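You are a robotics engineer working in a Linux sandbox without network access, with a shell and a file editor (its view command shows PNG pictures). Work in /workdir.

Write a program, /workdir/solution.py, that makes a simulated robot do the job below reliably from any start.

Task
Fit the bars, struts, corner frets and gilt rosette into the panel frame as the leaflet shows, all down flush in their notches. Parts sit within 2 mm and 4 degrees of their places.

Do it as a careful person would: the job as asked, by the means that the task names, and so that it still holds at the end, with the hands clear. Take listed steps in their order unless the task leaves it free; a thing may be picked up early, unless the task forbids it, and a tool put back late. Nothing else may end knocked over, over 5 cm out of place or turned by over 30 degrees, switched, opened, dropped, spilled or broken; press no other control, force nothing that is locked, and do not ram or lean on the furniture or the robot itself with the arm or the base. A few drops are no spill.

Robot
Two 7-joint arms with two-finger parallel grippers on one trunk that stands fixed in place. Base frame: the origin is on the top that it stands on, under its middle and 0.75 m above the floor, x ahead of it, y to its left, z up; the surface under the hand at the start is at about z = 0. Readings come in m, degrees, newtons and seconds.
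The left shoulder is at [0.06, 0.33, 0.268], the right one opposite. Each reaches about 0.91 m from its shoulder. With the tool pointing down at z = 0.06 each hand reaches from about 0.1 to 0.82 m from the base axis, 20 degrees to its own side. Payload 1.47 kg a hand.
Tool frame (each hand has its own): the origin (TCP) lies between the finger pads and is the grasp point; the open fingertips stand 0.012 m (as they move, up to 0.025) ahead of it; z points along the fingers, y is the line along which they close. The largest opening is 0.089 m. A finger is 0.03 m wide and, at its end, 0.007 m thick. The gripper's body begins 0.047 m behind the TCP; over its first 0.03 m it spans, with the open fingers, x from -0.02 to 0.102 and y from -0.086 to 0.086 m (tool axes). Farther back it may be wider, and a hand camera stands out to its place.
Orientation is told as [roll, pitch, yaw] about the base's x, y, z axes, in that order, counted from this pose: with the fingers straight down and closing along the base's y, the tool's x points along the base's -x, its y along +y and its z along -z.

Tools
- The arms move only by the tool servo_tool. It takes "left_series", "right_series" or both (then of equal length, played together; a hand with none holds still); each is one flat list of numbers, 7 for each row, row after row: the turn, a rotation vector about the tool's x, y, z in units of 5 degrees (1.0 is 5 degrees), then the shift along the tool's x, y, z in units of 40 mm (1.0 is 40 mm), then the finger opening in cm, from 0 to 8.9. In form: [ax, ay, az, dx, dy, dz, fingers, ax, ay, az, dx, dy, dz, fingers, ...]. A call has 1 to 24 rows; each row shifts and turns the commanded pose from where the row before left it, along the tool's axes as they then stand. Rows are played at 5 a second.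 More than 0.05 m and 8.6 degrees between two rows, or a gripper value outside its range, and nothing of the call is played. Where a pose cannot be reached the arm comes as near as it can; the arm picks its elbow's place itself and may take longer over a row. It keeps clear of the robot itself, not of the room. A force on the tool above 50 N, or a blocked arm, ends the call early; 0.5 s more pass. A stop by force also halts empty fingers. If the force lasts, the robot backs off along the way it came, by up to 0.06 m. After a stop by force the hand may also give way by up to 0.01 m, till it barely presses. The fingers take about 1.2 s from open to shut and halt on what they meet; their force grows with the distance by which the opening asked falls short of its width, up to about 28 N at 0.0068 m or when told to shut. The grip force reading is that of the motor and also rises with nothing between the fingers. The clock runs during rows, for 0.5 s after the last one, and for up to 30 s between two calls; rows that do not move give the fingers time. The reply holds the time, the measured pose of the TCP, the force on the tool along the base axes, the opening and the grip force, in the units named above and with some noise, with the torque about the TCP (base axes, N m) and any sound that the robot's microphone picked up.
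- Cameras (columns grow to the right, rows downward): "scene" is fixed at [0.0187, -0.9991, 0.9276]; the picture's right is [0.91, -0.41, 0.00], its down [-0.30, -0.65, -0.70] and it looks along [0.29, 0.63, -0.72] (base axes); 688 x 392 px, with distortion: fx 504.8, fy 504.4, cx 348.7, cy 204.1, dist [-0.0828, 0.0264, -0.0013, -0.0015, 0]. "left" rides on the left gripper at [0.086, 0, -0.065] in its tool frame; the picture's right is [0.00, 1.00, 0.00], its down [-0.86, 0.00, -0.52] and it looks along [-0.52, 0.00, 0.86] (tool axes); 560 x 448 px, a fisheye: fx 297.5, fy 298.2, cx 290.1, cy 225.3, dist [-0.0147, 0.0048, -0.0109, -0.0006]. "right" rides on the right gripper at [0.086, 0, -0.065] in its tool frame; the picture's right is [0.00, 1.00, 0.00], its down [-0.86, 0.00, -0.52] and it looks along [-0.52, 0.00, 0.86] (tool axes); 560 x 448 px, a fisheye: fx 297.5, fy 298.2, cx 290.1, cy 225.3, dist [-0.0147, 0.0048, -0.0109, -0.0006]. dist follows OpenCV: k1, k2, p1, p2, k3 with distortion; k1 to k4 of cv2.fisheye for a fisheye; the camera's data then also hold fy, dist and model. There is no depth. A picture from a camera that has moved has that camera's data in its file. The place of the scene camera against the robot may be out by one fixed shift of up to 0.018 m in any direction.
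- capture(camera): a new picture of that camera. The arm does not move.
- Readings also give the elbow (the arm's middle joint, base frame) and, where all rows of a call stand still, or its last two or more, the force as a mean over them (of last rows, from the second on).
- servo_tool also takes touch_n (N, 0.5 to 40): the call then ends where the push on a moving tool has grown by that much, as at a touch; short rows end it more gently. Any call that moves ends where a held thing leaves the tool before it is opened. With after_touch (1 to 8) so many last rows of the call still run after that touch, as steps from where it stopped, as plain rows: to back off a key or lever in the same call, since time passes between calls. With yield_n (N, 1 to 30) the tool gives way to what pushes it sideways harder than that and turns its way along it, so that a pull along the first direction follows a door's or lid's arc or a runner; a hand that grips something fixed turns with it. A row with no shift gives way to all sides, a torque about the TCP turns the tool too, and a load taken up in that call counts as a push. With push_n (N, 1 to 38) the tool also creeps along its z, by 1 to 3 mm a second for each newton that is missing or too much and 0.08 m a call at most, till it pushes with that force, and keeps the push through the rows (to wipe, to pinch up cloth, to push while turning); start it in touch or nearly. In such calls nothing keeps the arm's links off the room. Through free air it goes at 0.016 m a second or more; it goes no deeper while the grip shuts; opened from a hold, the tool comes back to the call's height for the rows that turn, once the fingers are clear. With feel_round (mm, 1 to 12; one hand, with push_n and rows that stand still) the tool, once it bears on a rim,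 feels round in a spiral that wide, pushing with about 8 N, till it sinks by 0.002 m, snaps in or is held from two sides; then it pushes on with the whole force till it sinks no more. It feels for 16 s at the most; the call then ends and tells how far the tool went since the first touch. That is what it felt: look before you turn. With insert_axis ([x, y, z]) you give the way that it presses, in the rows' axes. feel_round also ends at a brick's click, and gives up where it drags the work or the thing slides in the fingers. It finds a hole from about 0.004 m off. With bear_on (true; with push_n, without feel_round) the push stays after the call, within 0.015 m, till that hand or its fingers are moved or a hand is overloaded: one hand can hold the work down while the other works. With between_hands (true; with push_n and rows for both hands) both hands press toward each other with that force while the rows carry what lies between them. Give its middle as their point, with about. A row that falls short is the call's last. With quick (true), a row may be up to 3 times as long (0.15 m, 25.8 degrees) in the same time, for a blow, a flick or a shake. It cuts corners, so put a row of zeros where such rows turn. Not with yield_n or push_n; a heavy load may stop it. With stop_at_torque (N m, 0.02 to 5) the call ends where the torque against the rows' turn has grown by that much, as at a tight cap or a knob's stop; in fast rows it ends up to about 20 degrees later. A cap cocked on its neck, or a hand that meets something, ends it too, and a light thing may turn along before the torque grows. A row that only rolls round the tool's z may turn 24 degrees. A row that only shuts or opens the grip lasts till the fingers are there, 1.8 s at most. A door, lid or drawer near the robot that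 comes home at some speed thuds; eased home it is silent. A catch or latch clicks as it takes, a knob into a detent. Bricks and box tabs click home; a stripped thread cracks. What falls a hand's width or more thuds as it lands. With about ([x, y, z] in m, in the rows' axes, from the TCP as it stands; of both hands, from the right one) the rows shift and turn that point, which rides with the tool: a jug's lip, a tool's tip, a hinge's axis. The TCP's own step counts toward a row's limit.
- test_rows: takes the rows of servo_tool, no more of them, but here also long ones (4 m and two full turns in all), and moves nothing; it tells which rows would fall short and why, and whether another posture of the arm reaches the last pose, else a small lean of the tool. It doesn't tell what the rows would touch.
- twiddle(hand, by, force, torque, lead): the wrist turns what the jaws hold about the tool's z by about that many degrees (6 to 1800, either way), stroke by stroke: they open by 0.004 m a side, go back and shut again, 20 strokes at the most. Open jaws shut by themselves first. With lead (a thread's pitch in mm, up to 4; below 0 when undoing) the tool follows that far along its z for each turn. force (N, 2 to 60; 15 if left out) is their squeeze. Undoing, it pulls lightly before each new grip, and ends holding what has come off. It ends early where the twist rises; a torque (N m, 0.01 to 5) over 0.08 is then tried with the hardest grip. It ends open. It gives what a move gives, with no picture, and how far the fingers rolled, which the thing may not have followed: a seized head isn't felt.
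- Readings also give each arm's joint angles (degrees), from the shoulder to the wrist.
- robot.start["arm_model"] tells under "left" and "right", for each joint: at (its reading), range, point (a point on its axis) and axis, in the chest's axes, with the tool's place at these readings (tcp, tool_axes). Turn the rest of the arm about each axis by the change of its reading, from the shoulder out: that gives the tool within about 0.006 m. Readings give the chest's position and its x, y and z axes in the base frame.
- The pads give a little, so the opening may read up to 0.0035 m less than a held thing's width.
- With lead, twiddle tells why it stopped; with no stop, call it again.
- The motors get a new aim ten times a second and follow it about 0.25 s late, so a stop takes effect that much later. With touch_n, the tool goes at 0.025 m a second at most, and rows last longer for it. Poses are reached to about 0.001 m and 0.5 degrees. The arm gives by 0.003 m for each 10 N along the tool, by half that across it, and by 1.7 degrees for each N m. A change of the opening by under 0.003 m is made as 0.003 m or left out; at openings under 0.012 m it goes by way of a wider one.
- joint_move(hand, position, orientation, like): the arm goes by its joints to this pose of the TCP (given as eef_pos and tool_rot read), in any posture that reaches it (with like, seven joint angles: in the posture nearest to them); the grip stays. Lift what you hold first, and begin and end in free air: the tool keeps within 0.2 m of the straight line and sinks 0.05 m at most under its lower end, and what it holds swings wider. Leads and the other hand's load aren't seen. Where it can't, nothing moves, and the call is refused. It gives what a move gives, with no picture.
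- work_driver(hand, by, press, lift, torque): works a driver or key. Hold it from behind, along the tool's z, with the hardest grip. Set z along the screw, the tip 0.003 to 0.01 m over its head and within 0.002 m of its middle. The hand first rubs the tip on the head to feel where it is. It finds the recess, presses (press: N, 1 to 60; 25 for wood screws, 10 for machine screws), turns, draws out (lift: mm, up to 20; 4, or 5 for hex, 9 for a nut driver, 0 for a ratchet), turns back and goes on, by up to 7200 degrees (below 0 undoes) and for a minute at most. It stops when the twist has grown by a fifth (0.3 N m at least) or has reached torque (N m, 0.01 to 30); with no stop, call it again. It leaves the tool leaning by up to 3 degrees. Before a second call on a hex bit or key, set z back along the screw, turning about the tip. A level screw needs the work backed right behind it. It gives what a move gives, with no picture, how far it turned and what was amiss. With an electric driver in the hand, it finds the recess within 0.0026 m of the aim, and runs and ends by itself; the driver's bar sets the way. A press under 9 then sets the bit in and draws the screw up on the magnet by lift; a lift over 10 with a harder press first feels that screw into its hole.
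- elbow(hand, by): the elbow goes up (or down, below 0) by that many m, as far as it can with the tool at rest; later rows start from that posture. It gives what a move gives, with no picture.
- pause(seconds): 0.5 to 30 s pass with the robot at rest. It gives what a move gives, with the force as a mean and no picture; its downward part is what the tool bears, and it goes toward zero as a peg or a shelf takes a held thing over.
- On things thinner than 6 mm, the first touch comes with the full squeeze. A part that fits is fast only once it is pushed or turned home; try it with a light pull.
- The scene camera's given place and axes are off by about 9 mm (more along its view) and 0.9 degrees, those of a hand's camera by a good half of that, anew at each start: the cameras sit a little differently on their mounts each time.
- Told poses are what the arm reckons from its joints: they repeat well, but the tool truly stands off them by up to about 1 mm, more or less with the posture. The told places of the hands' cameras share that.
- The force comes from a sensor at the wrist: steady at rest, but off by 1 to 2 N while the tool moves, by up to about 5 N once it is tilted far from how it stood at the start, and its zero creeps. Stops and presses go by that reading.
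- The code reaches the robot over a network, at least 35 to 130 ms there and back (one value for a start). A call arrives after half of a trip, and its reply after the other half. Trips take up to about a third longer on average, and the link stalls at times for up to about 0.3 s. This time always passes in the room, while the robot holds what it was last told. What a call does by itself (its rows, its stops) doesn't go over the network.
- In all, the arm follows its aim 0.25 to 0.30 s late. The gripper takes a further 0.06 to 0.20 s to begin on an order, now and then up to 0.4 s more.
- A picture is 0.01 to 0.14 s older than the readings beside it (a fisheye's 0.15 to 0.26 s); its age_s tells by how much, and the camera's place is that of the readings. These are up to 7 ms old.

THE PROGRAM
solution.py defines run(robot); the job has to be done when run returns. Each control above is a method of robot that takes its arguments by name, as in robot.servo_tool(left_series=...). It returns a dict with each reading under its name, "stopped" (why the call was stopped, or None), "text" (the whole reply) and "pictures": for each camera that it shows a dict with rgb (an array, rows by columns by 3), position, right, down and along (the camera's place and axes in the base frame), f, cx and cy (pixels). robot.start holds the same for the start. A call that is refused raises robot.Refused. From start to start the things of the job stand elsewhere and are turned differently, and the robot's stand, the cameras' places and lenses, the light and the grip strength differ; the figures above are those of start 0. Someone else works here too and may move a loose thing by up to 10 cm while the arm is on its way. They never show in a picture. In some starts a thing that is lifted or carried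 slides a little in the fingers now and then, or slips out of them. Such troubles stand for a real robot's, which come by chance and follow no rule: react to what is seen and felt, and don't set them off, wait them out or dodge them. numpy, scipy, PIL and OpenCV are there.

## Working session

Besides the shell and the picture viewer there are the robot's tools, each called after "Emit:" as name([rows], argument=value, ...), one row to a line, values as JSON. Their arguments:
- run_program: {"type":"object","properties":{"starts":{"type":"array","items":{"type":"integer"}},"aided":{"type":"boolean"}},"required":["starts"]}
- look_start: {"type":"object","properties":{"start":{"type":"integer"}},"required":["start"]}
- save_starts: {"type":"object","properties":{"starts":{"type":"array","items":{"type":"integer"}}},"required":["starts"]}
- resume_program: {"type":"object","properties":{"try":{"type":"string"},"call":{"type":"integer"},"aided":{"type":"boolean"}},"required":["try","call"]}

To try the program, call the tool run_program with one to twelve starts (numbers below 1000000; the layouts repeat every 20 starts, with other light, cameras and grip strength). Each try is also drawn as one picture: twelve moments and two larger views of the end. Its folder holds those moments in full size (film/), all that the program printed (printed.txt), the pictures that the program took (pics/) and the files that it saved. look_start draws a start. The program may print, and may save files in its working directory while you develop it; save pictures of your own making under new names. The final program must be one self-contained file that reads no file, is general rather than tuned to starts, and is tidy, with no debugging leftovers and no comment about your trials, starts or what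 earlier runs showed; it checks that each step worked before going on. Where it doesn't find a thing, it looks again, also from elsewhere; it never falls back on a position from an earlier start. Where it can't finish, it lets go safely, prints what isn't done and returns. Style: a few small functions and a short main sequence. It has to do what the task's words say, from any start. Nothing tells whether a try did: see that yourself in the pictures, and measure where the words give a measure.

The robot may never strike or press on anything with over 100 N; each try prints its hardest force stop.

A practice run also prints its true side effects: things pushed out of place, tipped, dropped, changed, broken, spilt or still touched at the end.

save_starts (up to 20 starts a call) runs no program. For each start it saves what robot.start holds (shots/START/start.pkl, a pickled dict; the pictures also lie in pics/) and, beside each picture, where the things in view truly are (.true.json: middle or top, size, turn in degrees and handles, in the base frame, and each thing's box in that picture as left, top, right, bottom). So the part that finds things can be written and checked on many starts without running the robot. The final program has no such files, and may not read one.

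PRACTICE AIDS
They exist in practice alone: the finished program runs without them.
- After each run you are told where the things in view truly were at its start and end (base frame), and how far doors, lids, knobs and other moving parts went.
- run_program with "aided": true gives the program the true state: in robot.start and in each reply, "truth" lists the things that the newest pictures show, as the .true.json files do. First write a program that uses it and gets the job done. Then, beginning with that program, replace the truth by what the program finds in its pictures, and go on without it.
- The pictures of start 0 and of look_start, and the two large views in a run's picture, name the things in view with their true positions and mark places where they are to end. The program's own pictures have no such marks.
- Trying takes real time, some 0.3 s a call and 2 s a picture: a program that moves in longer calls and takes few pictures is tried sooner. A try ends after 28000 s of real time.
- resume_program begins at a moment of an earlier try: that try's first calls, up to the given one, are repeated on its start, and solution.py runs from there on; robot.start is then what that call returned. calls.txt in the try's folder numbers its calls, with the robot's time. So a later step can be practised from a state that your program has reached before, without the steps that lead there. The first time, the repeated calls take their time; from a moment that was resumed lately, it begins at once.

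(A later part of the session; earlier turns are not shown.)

View /workdir/v/sheet0.png

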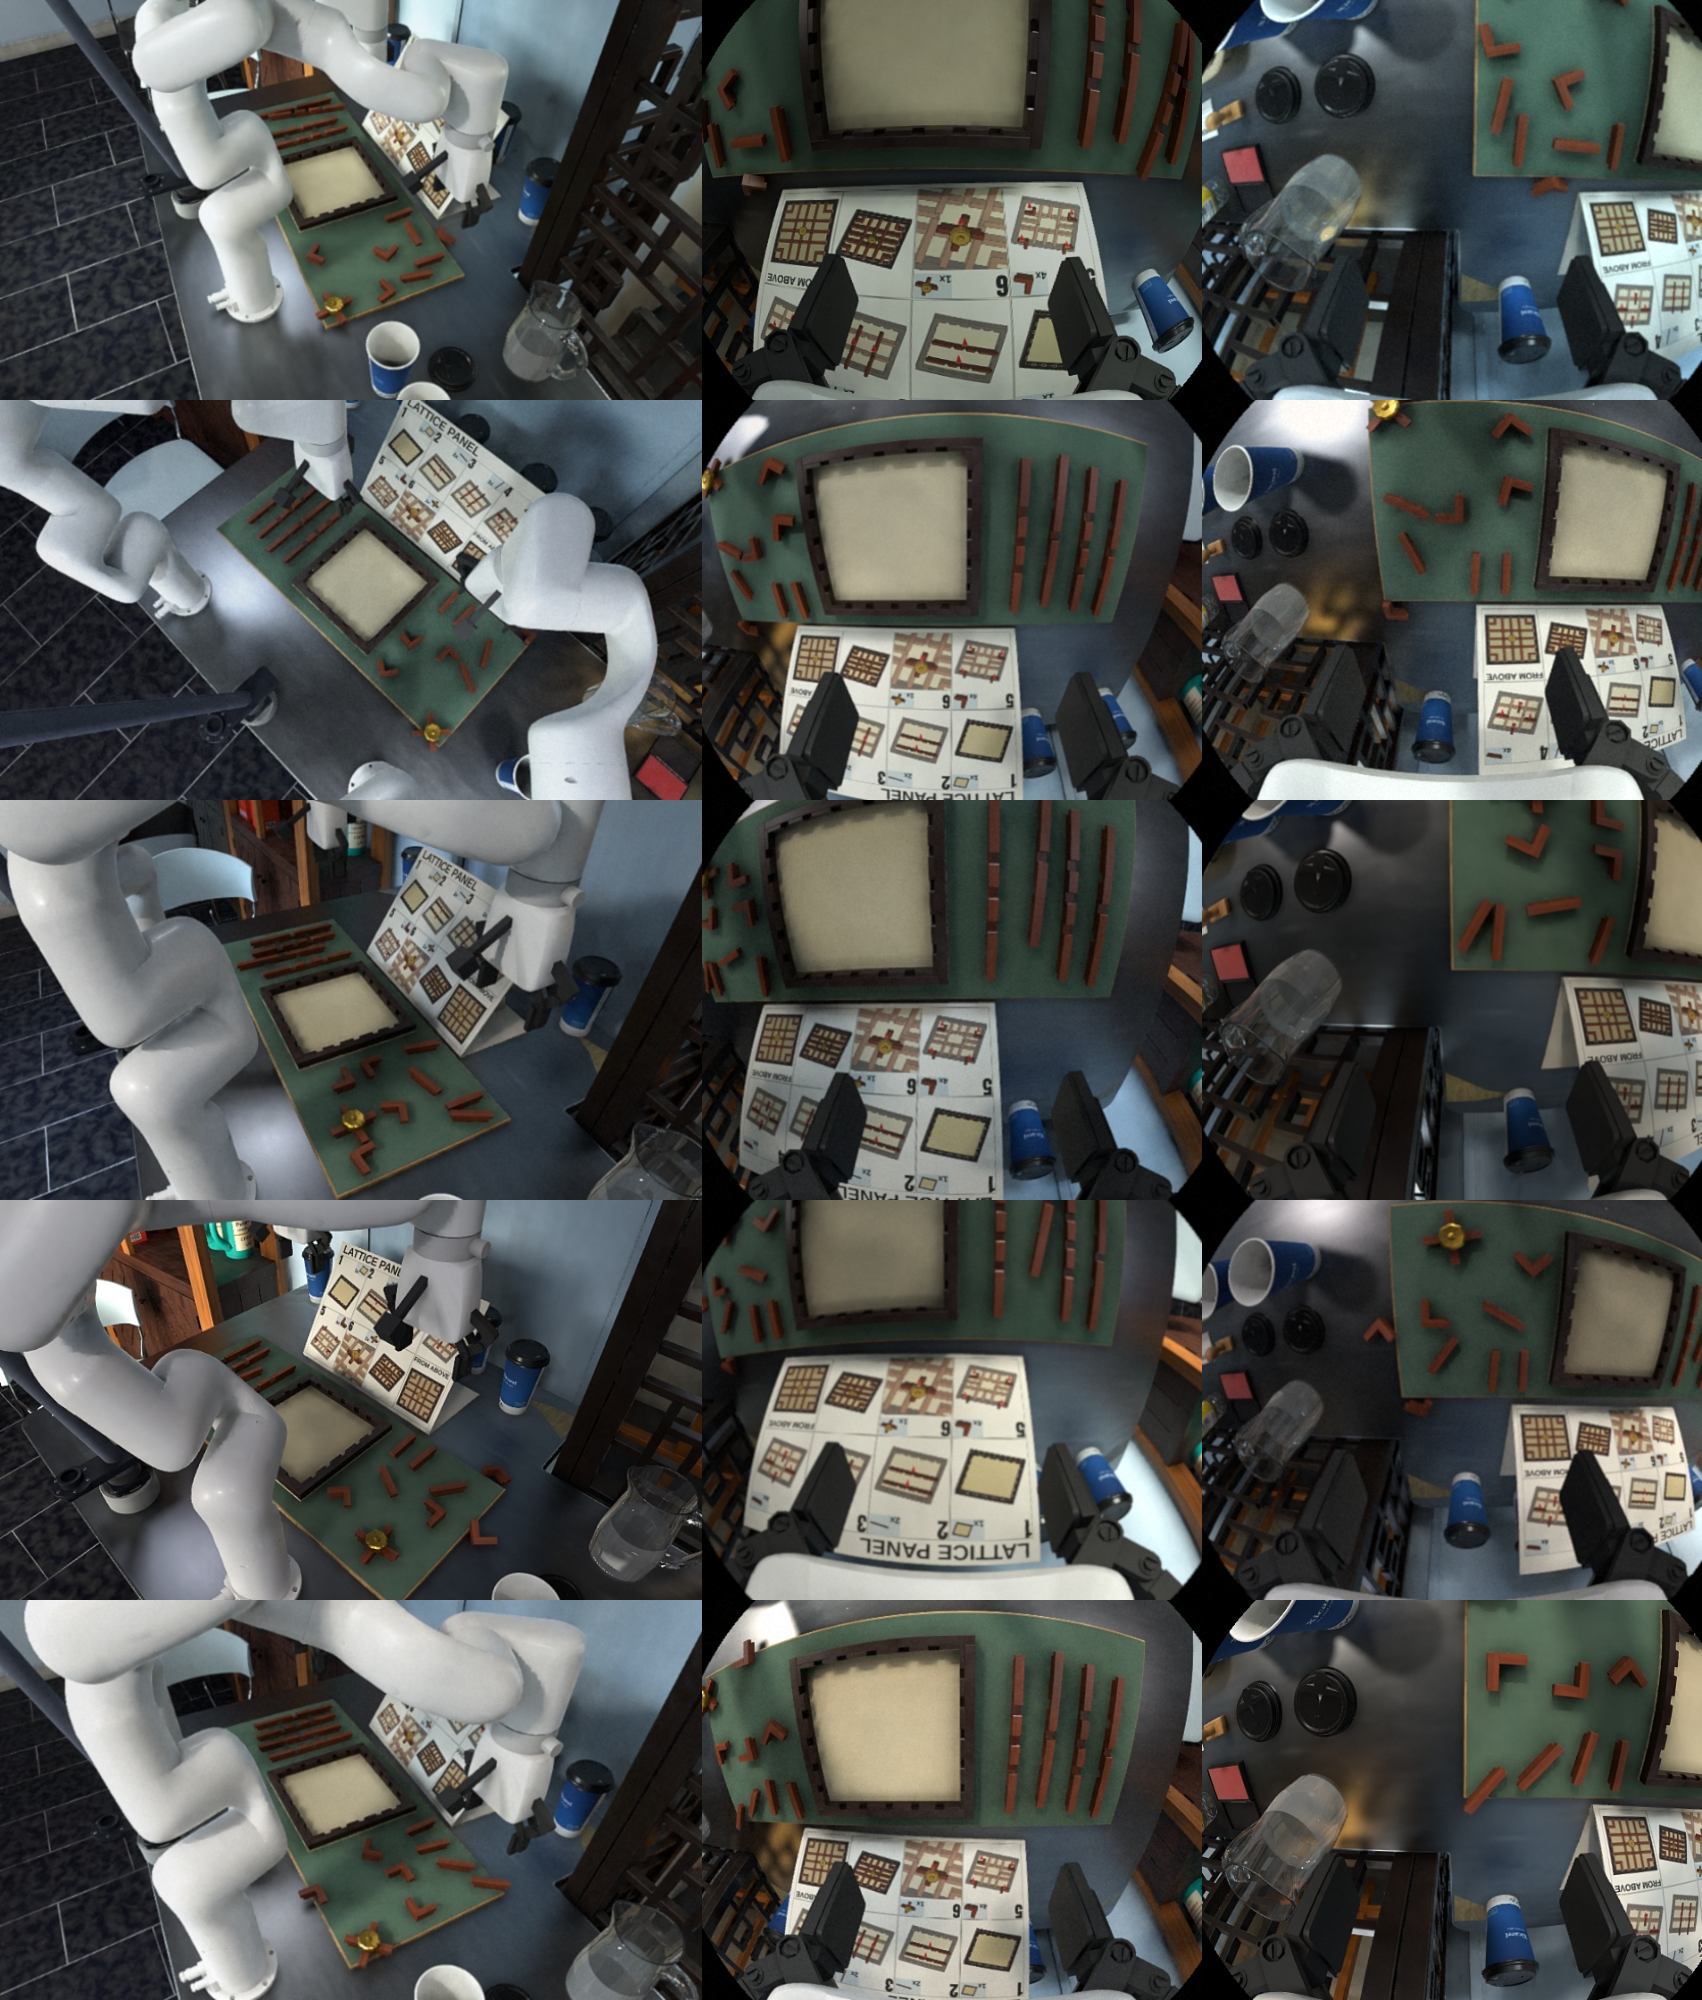

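View /workdir/v/sheet2.png

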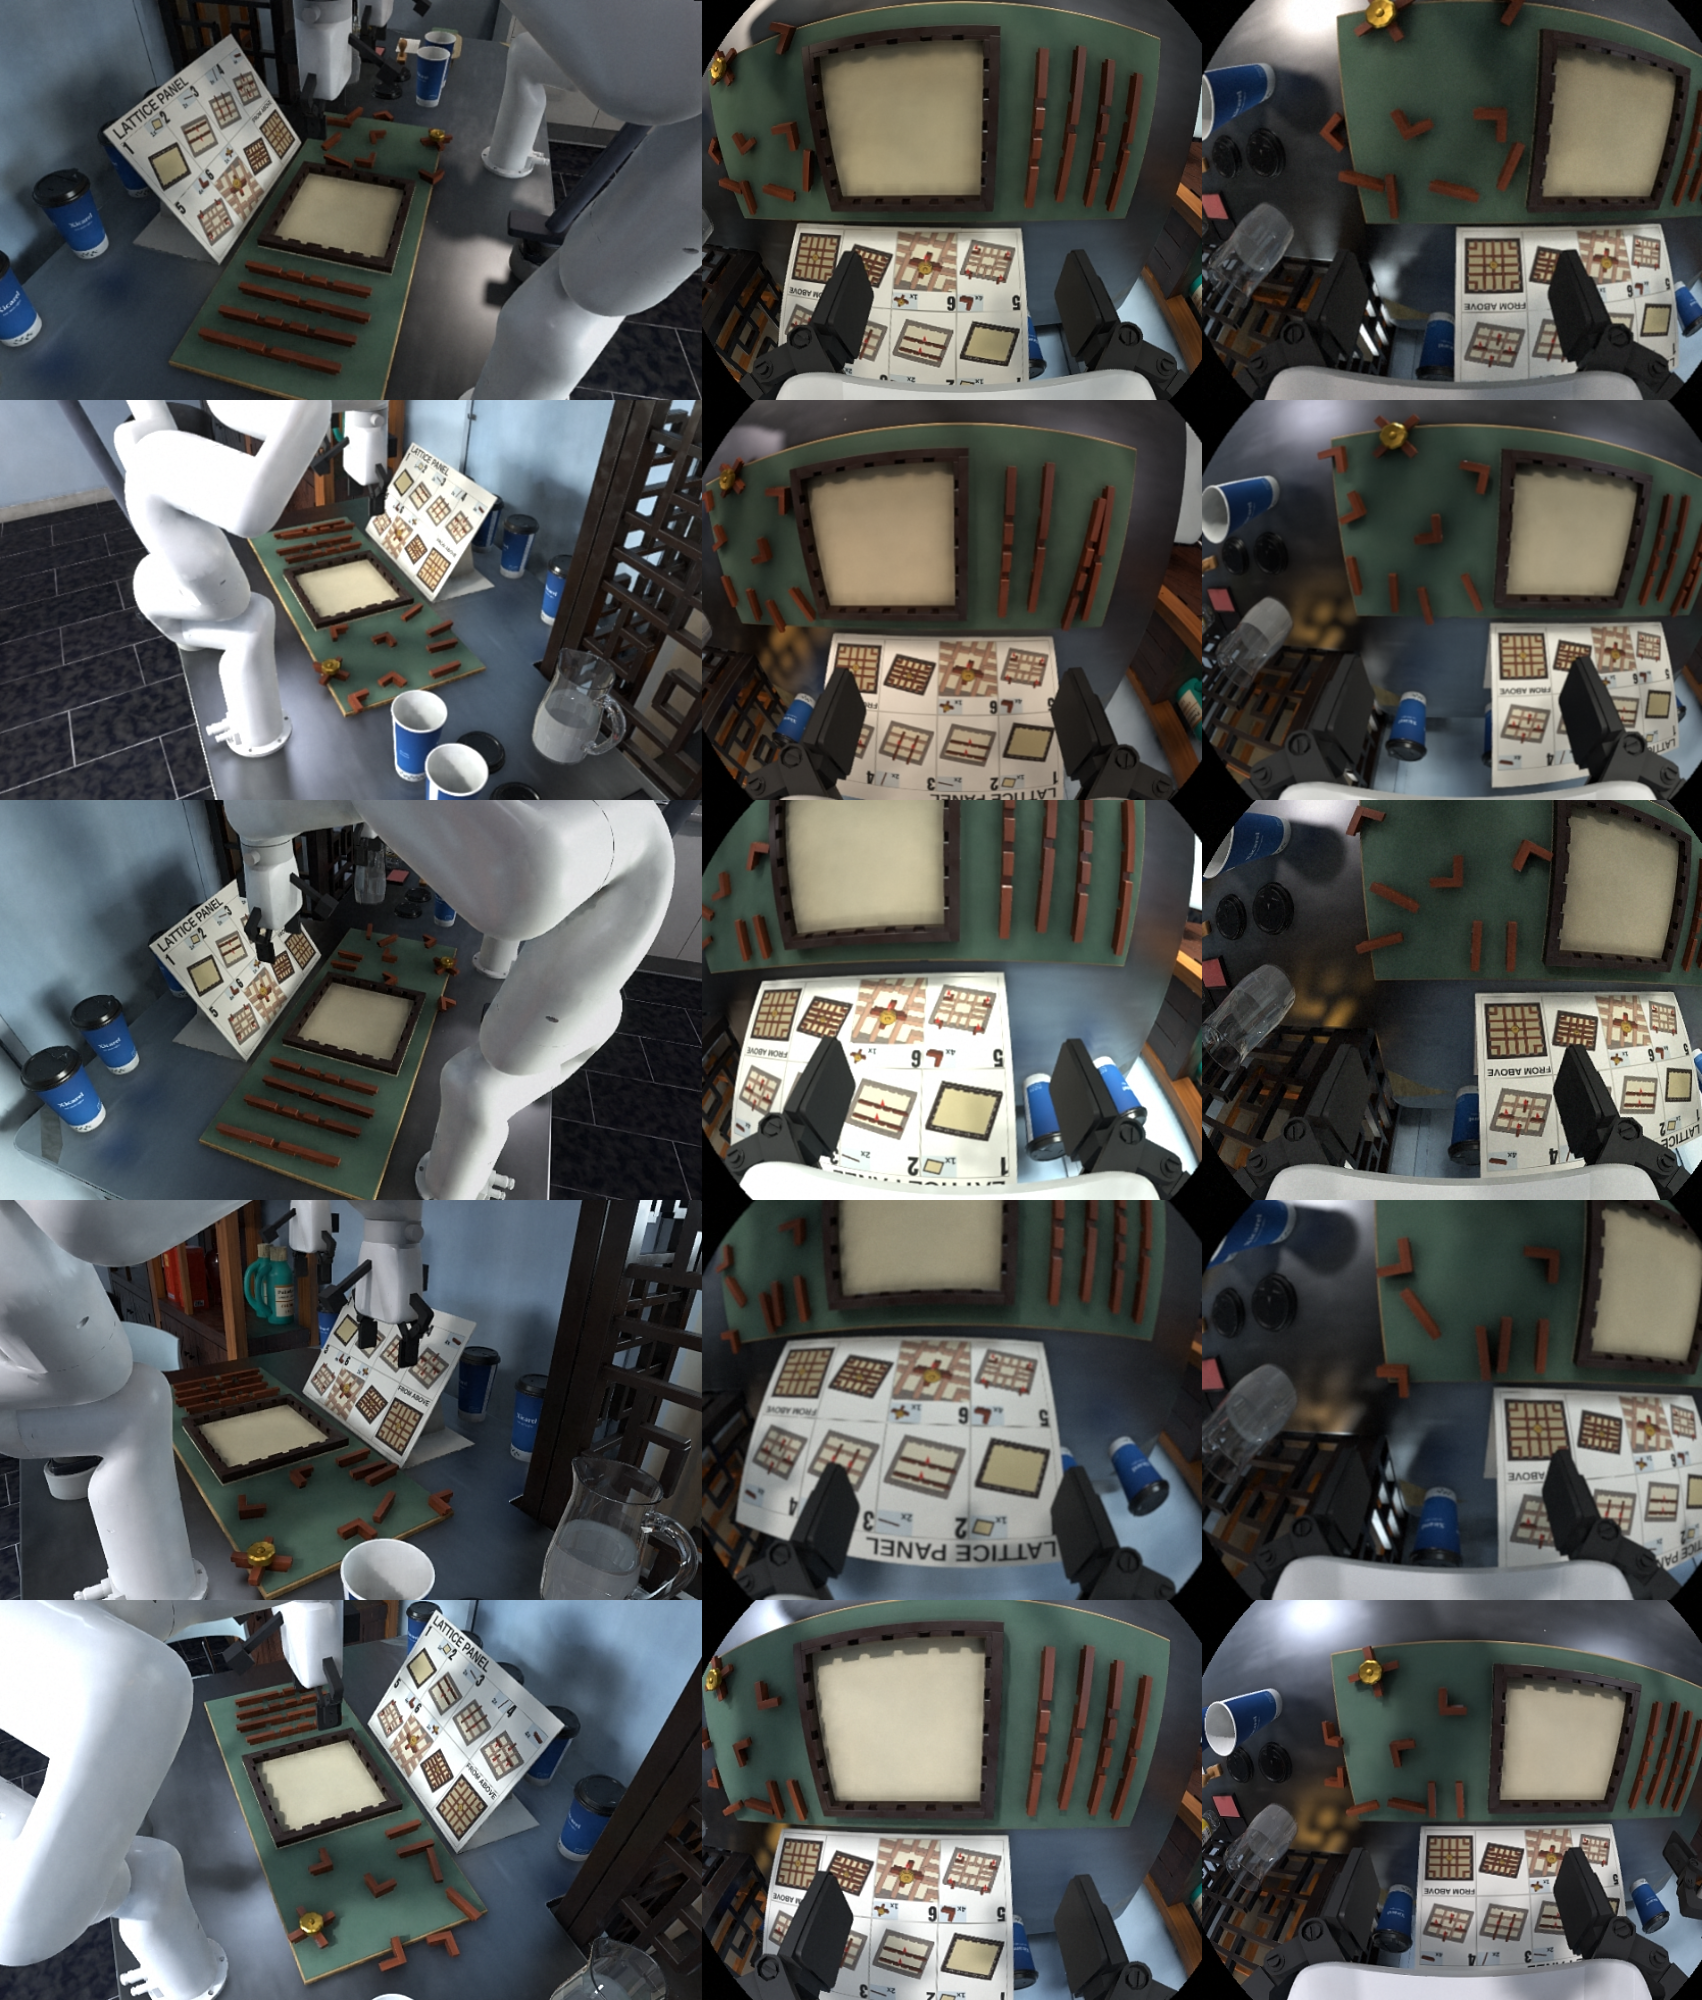

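Emit:
look_start(start=19)

```text
clock: 0.0
left_eef_pos: [0.4561, 0.0788, 0.2661]
left_tool_rot: [0.0, 0.0, 0.0]
left_ft_force: [0.0, 0.0, 0.0]
left_ft_torque: [0.0, 0.0, 0.0]
left_finger_gap: 0.0888
left_finger_force: 0.0
left_joint angles: [26.7, -1.4, 5.6, 112.2, 0.1, 69.2, -147.7]
left_elbow: [0.0979, 0.305, 0.562]
right_eef_pos: [0.381, -0.2626, 0.2969]
right_tool_rot: [0.0, -0.1, 0.0]
right_ft_force: [0.0, 0.0, 0.0]
right_ft_torque: [0.0, 0.0, 0.0]
right_finger_gap: 0.0888
right_finger_force: 0.1
right_joint angles: [72.2, -45.4, -43.0, 131.4, -29.1, 85.7, -138.6]
right_elbow: [0.0388, -0.5142, 0.5009]
chest position: [0.0001, -0.0, 0.2681]
chest axes: [[1.0, -0.0002, 0.0], [0.0002, 1.0, 0.0], [0.0, 0.0, 1.0]]
pictures: runs/002_start19/pics/000_scene.png, runs/002_start19/pics/000_right.png, runs/002_start19/pics/000_left.png
```

View /workdir/runs/002_start19/pics/000_right.png

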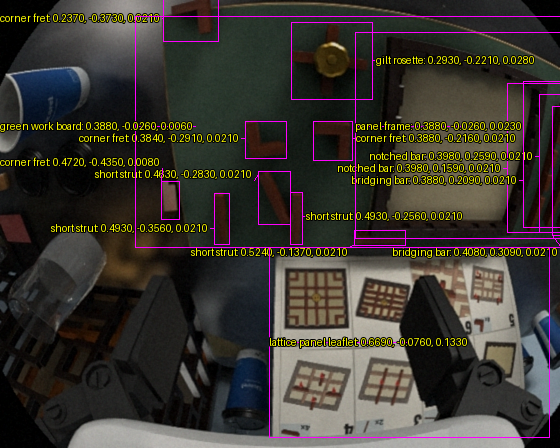

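```bash
cd /workdir; cat > solution.py <<'E'
import numpy as np, pickle
from scipy.spatial.transform import Rotation as Rot
DOWN=np.diag([-1.,1,-1])
def pose(r,h):
    return np.array(r[h+'_eef_pos']), Rot.from_euler('xyz',r[h+'_tool_rot'],degrees=True).as_matrix()@DOWN
def ori(roll,pitch,yaw):
    return Rot.from_euler('xyz',[roll,pitch,yaw],degrees=True).as_matrix()@DOWN
class B:
    def __init__(s,robot):
        s.robot=robot; s.r=robot.start
    def go(s,h,p,R,g=8.9):
        p0,R0=pose(s.r,h); p=np.array(p,float)
        rv=Rot.from_matrix(R0.T@R).as_rotvec()
        n=int(max(1,np.ceil(np.linalg.norm(p-p0)/0.04),np.ceil(np.degrees(np.linalg.norm(rv))/8)))
        rows=[];Rc=R0
        for i in range(n):
            rows+=list(np.degrees(rv/n)/5)+list(Rc.T@(p-p0)/n/0.04)+[g]
            Rc=Rc@Rot.from_rotvec(rv/n).as_matrix()
        rows+=[0]*6+[g]
        s.r=s.robot.servo_tool(**{h+'_series':[float(x) for x in rows]})
        p1,R1=pose(s.r,h)
        print(h,n,'err',np.round((p1-p)*1000,1),np.round(np.degrees(Rot.from_matrix(R1@R.T).as_rotvec()),2),s.r['stopped'],list(s.r['pictures']),s.r['clock'],s.r[h+'_joint angles'])
        return s.r
    def shot(s,h):
        c=s.robot.capture(camera=h)
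        return c
def run(robot):
    b=B(robot)
    print([m for m in dir(robot) if not m.startswith('_')])
    r=b.go('right',[0.35,-0.35,0.3],ori(0,0,0))
    print(r['text'])
    c=b.shot('right'); print(c['text'],c.keys())
    # leaflet
    for y in (0.15,0.05,-0.05,-0.13):
        b.go('left',[0.57,y,0.235],ori(0,-20,0)); b.shot('left')
    for y in (-0.13,-0.05,0.05,0.15):
        b.go('left',[0.52,y,0.13],ori(0,-20,0)); b.shot('left')
    b.go('left',[0.42,0.024,0.2],ori(0,31,0)); b.shot('left')
    b.go('left',[0.42,0.024,0.1],ori(0,31,0)); b.shot('left')
    b.go('left',[0.42,0.024,0.07],ori(0,0,0)); b.shot('left')
    b.go('left',[0.42,0.28,0.1],ori(0,31,0)); b.shot('left')
    b.go('left',[0.39,0.28,0.08],ori(0,0,0)); b.shot('left')
    b.go('left',[0.39,0.25,0.08],ori(0,0,-90)); b.shot('left')
    b.go('left',[0.39,0.20,0.06],ori(0,0,-90)); b.shot('left')
    b.go('left',[0.39,0.3,0.25],ori(0,0,0))
    b.go('right',[0.42,-0.25,0.12],ori(0,31,0)); b.shot('right')
    b.go('right',[0.45,-0.2,0.07],ori(0,0,0)); b.shot('right')
    b.go('right',[0.27,-0.33,0.08],ori(0,0,0)); b.shot('right')
    b.go('right',[0.27,-0.33,0.25],ori(0,0,0))
E
```

```text
(no output)
```

Emit:
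run_program(starts=[1], aided=true)

```text
start 1: the program ran to its end; ended at 39 s after 40 calls; force stops 0; side effects: none; picture: runs/003_start1/film.png
truly, at the start (base frame, m): notched bar middle [0.398, 0.209, 0.021], turned 0.0 degrees; notched bar middle [0.398, 0.309, 0.021], turned 1.0 degrees; bridging bar middle [0.388, 0.259, 0.021], turned -1.0 degrees; bridging bar middle [0.408, 0.359, 0.021], turned 0.0 degrees; short strut middle [0.493, -0.156, 0.021], turned 2.0 degrees; short strut middle [0.493, -0.206, 0.021], turned -2.0 degrees; short strut middle [0.383, -0.308, 0.021], turned 62.0 degrees; short strut middle [0.458, -0.304, 0.021], turned 25.0 degrees; corner fret middle [0.565, -0.343, 0.017], turned 86.0 degrees; corner fret middle [0.388, -0.246, 0.021], turned 180.0 degrees; corner fret middle [0.363, -0.151, 0.021], turned -13.0 degrees; corner fret middle [0.272, -0.159, 0.021], turned -34.0 degrees; gilt rosette middle [0.233, -0.33, 0.028], turned 46.0 degrees; panel frame middle [0.388, 0.024, 0.023], turned -90.0 degrees; green work board middle [0.388, 0.024, 0.006], turned -90.0 degrees; lattice panel leaflet middle [0.66, 0.01, 0.133], turned -90.0 degrees
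truly, at the end (base frame, m): notched bar middle [0.398, 0.209, 0.021], turned 0.0 degrees; notched bar middle [0.398, 0.309, 0.021], turned 1.0 degrees; bridging bar middle [0.388, 0.259, 0.021], turned -1.0 degrees; bridging bar middle [0.408, 0.359, 0.021], turned 0.0 degrees; short strut middle [0.493, -0.156, 0.021], turned 2.0 degrees; short strut middle [0.493, -0.206, 0.021], turned -2.0 degrees; short strut middle [0.383, -0.308, 0.021], turned 62.0 degrees; short strut middle [0.458, -0.304, 0.021], turned 25.0 degrees; corner fret middle [0.565, -0.343, 0.017], turned 86.0 degrees; corner fret middle [0.388, -0.246, 0.021], turned 180.0 degrees; corner fret middle [0.363, -0.151, 0.021], turned -13.0 degrees; corner fret middle [0.272, -0.159, 0.021], turned -34.0 degrees; gilt rosette middle [0.233, -0.33, 0.028], turned 46.0 degrees; paper cup middle [0.29, -0.52, 0.075], turned -105.0 degrees; sip flap middle [0.388, -0.538, 0.018], turned to 0.0 degrees (shut 0.0, open 184.0); cup lid middle [0.415, -0.545, 0.009], turned -105.0 degrees
truly, parts that move: sip flap turns from 0 (shut) to 184 (open) degrees: 0 at the start, 0 to 0 on the way, 0 at the end
 0.0]
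right_finger_gap: 0.0889
right_finger_force: 0.0
right_joint angles: [62.3, -58.2, -41.3, 135.1, -34.2, 94.4, -145.4]
right_elbow: [-0.0148, -0.548, 0.4558]
right joints allow a turn about the tool's z of: [360.0, -80.0]
chest position: [-0.0, 0.0, 0.2681]
chest axes: [[1.0, -0.0001, 0.0], [0.0001, 1.0, 0.0], [0.0, 0.0, 1.0]]
taken dict_keys(['stopped', 'text', 'taken', 'truth', 'pictures'])
left 6 err [0.4 0.9 0.8] [-0.09 -0.1   0.07] None [] 3.7 [54.1, 1.3, -32.9, 120.9, -10.0, 39.6, -151.9]
left 3 err [-0.6 -0.4 -0.7] [0. 0. 0.] None [] 5.2 [57.3, 10.6, -27.0, 110.2, -8.0, 43.4, -143.6]
left 3 err [ 0.3 -0.1  0. ] [0. 0. 0.] None [] 6.7 [62.0, 22.8, -25.8, 94.1, -3.7, 49.6, -138.6]
left 2 err [-0.5 -0.3  0.1] [0. 0. 0.] None [] 8.2 [61.6, 34.5, -22.0, 75.8, -2.0, 57.2, -134.4]
left 3 err [ 0.2  0.9 -0.6] [ 0.  -0.1  0. ] None [] 9.7 [67.9, 33.7, -23.1, 95.2, -4.0, 40.1, -127.4]
left 2 err [-0.4 -0.3  0.3] [0. 0. 0.] None [] 11.1 [68.0, 23.8, -27.3, 111.3, -5.8, 32.8, -131.4]
left 3 err [ 0.1 -0.2  0.5] [-0.09 -0.   -0.03] None [] 12.6 [63.2, 12.8, -30.1, 126.6, -11.1, 26.1, -136.0]
left 3 err [ 0.1 -0.1  0.5] [0.19 0.3  0.17] None [] 14.2 [56.1, 3.9, -33.5, 137.3, -15.1, 21.9, -143.8]
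left 7 err [-0.3 -0.2 -0.1] [-0.17  0.   -0.1 ] None [] 16.5 [53.4, 25.3, -26.5, 90.7, 24.4, 95.4, -157.9]
left 3 err [ 0.1  1.  -0.1] [ 0.34 -0.1  -0.21] None [] 18.0 [53.5, 32.3, -25.4, 97.5, 27.2, 83.3, -162.4]
left 4 err [ 0.   0.2 -0.7] [-0.2 -0.2  0.3] None [] 19.7 [69.5, 16.6, -29.4, 127.4, 13.1, 38.6, -148.8]
left 7 err [ 0.2 -0.9  0.8] [-0.17  0.1  -0.4 ] None [] 22.0 [4.4, 15.2, 1.8, 119.5, 2.8, 76.2, -175.6]
left 4 err [ 0.2 -0.4  0. ] [-0.   0.4  0.2] None [] 23.7 [5.7, -9.8, 3.0, 155.3, 1.0, 34.9, -171.9]
left 12 err [-0.8  8.1  0.7] [ 0.31 -0.45 25.6 ] None [] 27.1 [105.5, -114.3, -73.4, 147.3, -90.7, 119.4, -175.5]
left 4 err [-0.7 55.4 20. ] [ 0.31 -0.45 25.1 ] None [] 28.8 [106.5, -115.9, -73.1, 147.3, -91.6, 120.8, -175.6]
left 9 err [ 0.2 -1.3  0.8] [-0.1 -0.   0.1] None [] 31.5 [103.1, -86.2, -51.6, 132.4, -59.0, 114.2, -116.1]
right 6 err [ 0.3 -0.1 -0.4] [0.  0.2 0. ] None [] 33.5 [125.2, -37.6, -107.0, 116.5, -23.5, 84.4, -146.7]
right 4 err [-0.3  0.6  0.9] [-0.1 -0.2 -0. ] None [] 35.2 [119.3, -26.1, -101.6, 138.4, -39.5, 43.1, -132.6]
right 6 err [ 0.7 -1.4 -1.2] [-0.  -0.3 -0.1] None [] 37.3 [40.9, -59.4, -55.4, 174.9, -53.2, 62.2, -143.7]
right 5 err [0.3 0.4 0.9] [0.2 0.1 0.1] None [] 39.2 [48.0, -68.4, -30.4, 153.2, -27.8, 91.9, -145.3]
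```

```bash
cd /workdir; ls runs/003_start1 runs/003_start1/pics; head -c 2500 runs/003_start1/printed.txt; cat runs/003_start1/calls.txt | head -8
```

```text
runs/003_start1:
calls.txt
film
film.png
pics
printed.txt
solution.py

runs/003_start1/pics:
000_left.json
000_left.png
000_right.json
000_right.png
000_scene.json
000_scene.png
002_right.json
002_right.png
004_left.json
004_left.png
007_left.json
007_left.png
009_left.json
009_left.png
011_left.json
011_left.png
013_left.json
013_left.png
016_left.json
016_left.png
018_left.json
018_left.png
020_left.json
020_left.png
023_left.json
023_left.png
025_left.json
025_left.png
027_left.json
027_left.png
030_left.json
030_left.png
032_left.json
032_left.png
035_left.json
035_left.png
037_left.json
037_left.png
041_right.json
041_right.png
043_right.json
043_right.png
045_right.json
045_right.png
['Refused', 'start']
right 4 err [-0.6 -0.4 -0.7] [ 0.   0.  -0.1] None [] 1.6 [62.3, -58.2, -41.3, 135.1, -34.2, 94.4, -145.4]
clock: 1.6
left_eef_pos: [0.3712, 0.1237, 0.3171]
left_tool_rot: [0.1, 0.1, -0.1]
left_ft_force: [0.1, 0.1, 0.0]
left_ft_torque: [-0.02, 0.01, 0.0]
left_finger_gap: 0.0889
left_finger_force: 0.0
left_joint angles: [61.2, -22.5, -22.7, 122.6, -8.7, 78.6, -138.3]
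left_elbow: [0.0448, 0.3989, 0.557]
right_eef_pos: [0.3494, -0.3504, 0.2993]
right_tool_rot: [0.0, 0.0, -0.1]
right_ft_force: [-0.5, 0.3, -0.5]
right_ft_torque: [-0.04, -0.06, 0.0]
right_finger_gap: 0.0889
right_finger_force: 0.0
right_joint angles: [62.3, -58.2, -41.3, 135.1, -34.2, 94.4, -145.4]
right_elbow: [-0.0148, -0.548, 0.4558]
right joints allow a turn about the tool's z of: [360.0, -80.0]
chest position: [-0.0, 0.0, 0.2681]
chest axes: [[1.0, -0.0001, 0.0], [0.0001, 1.0, 0.0], [0.0, 0.0, 1.0]]
taken dict_keys(['stopped', 'text', 'taken', 'truth', 'pictures'])
left 6 err [0.4 0.9 0.8] [-0.09 -0.1   0.07] None [] 3.7 [54.1, 1.3, -32.9, 120.9, -10.0, 39.6, -151.9]
left 3 err [-0.6 -0.4 -0.7] [0. 0. 0.] None [] 5.2 [57.3, 10.6, -27.0, 110.2, -8.0, 43.4, -143.6]
left 3 err [ 0.3 -0.1  0. ] [0. 0. 0.] None [] 6.7 [62.0, 22.8, -25.8, 94.1, -3.7, 49.6, -138.6]
left 2 err [-0.5 -0.3  0.1] [0. 0. 0.] None [] 8.2 [61.6, 34.5, -22.0, 75.8, -2.0, 57.2, -134.4]
left 3 err [ 0.2  0.9 -0.6] [ 0.  -0.1  0. ] None [] 9.7 [67.9, 33.7, -23.1, 95.2, -4.0, 40.1, -127.4]
left 2 err [-0.4 -0.3  0.3] [0. 0. 0.] None [] 11.1 [68.0, 23.8, -27.3, 111.3, -5.8, 32.8, -131.4]
left 3 err [ 0.1 -0.2  0.5] [-0.09 -0.   -0.03] None [] 12.6 [63.2, 12.8, -30.1, 126.6, -11.1, 26.1, -136.0]
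left 3 err [ 0.1 -0.1  0.5] [0.19 0.3  0.17] None [] 14.2 [56.1, 3.9, -33.5, 137.3, -15.1, 21.9, -143.8]
left 7 err [-0.3 -0.2 -0.1] [-0.17  0.   -0.1 ] None [] 16.5 [53.4, 25.3, -26.5, 90.7, 24.4, 95.4, -157.9]
left 3 err [ 0.1  1.  -0.1] [ 0.34 -0.1  -0.21] None [] 18.0 [53.5, 32.3, -25.4, 97.5, 27.2, 83.3, -162.4]
left 4 err [ 0.   0.2 -0.7] [-0.2 -0.2  0.3] None [] 19.7 [69.5, 16.6, -29.4, 127.4, 13.1, 38.6, -148.8]
left 7 err [ 0.2 -0.9  0.8] [-0.17  0.1  -0.4 ] None [] 22.0 [4.4, 15.2, 1.8, 119.5, 2.8, 76.2, -175.6]
left 4 err [ 0.2 -0.4  0. ] [-0.   0.4  0.2] None [] 23.7 [5.7, -9.8, 3.0, 155.3, 1.0, 34.9, -171.9]
left 12 err [-0.8  8.1  0.7] [ 0.31 -0.45 25.6 ] None [] 27.1 [105.5, -114.3, -73.4, 147.3, -90.7, 119.4, -175.5]
left 4 err [-0.7 55.4 20. ] [ 0.31 -0.45 25.1 ] None [] 28.8 [106.5, -115.9, -73.1, 1 1.6 s servo_tool
2 1.7 s capture
3 3.7 s servo_tool
4 3.8 s capture
5 5.2 s servo_tool
6 5.3 s capture
7 6.7 s servo_tool
8 6.8 s capture
```

```bash
cd /workdir; cat > tile.py <<'E'
import sys,cv2,numpy as np
# tile.py out cols scale [r] files...
out,cols,sc=sys.argv[1],int(sys.argv[2]),float(sys.argv[3])
fs=sys.argv[4:]
rot=fs[0]=='r'
if rot: fs=fs[1:]
ims=[]
for f in fs:
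    i=cv2.imread(f)
    if rot: i=i[::-1,::-1]
    i=cv2.resize(i,None,fx=sc,fy=sc,interpolation=cv2.INTER_CUBIC if sc>=1 else cv2.INTER_AREA)
    cv2.putText(i,f.split('/')[-1][:-4],(4,14),0,0.5,(0,255,255),1)
    ims.append(i)
H=max(i.shape[0] for i in ims);W=max(i.shape[1] for i in ims)
ims=[np.pad(i,((0,H-i.shape[0]),(0,W-i.shape[1]),(0,0))) for i in ims]
while len(ims)%cols: ims.append(ims[0]*0)
cv2.imwrite(out,np.vstack([np.hstack(ims[k:k+cols]) for k in range(0,len(ims),cols)]))
E
P=runs/003_start1/pics; python3 tile.py v/a.png 2 1.6 r $P/004_left.png $P/011_left.png $P/020_left.png $P/013_left.png;  python3 tile.py v/b.png 2 1.6 $P/023_left.png $P/025_left.png $P/027_left.png $P/030_left.png; python3 tile.py v/c.png 2 1.6 $P/032_left.png $P/035_left.png $P/043_right.png $P/045_right.png
```

```text
(no output)
```

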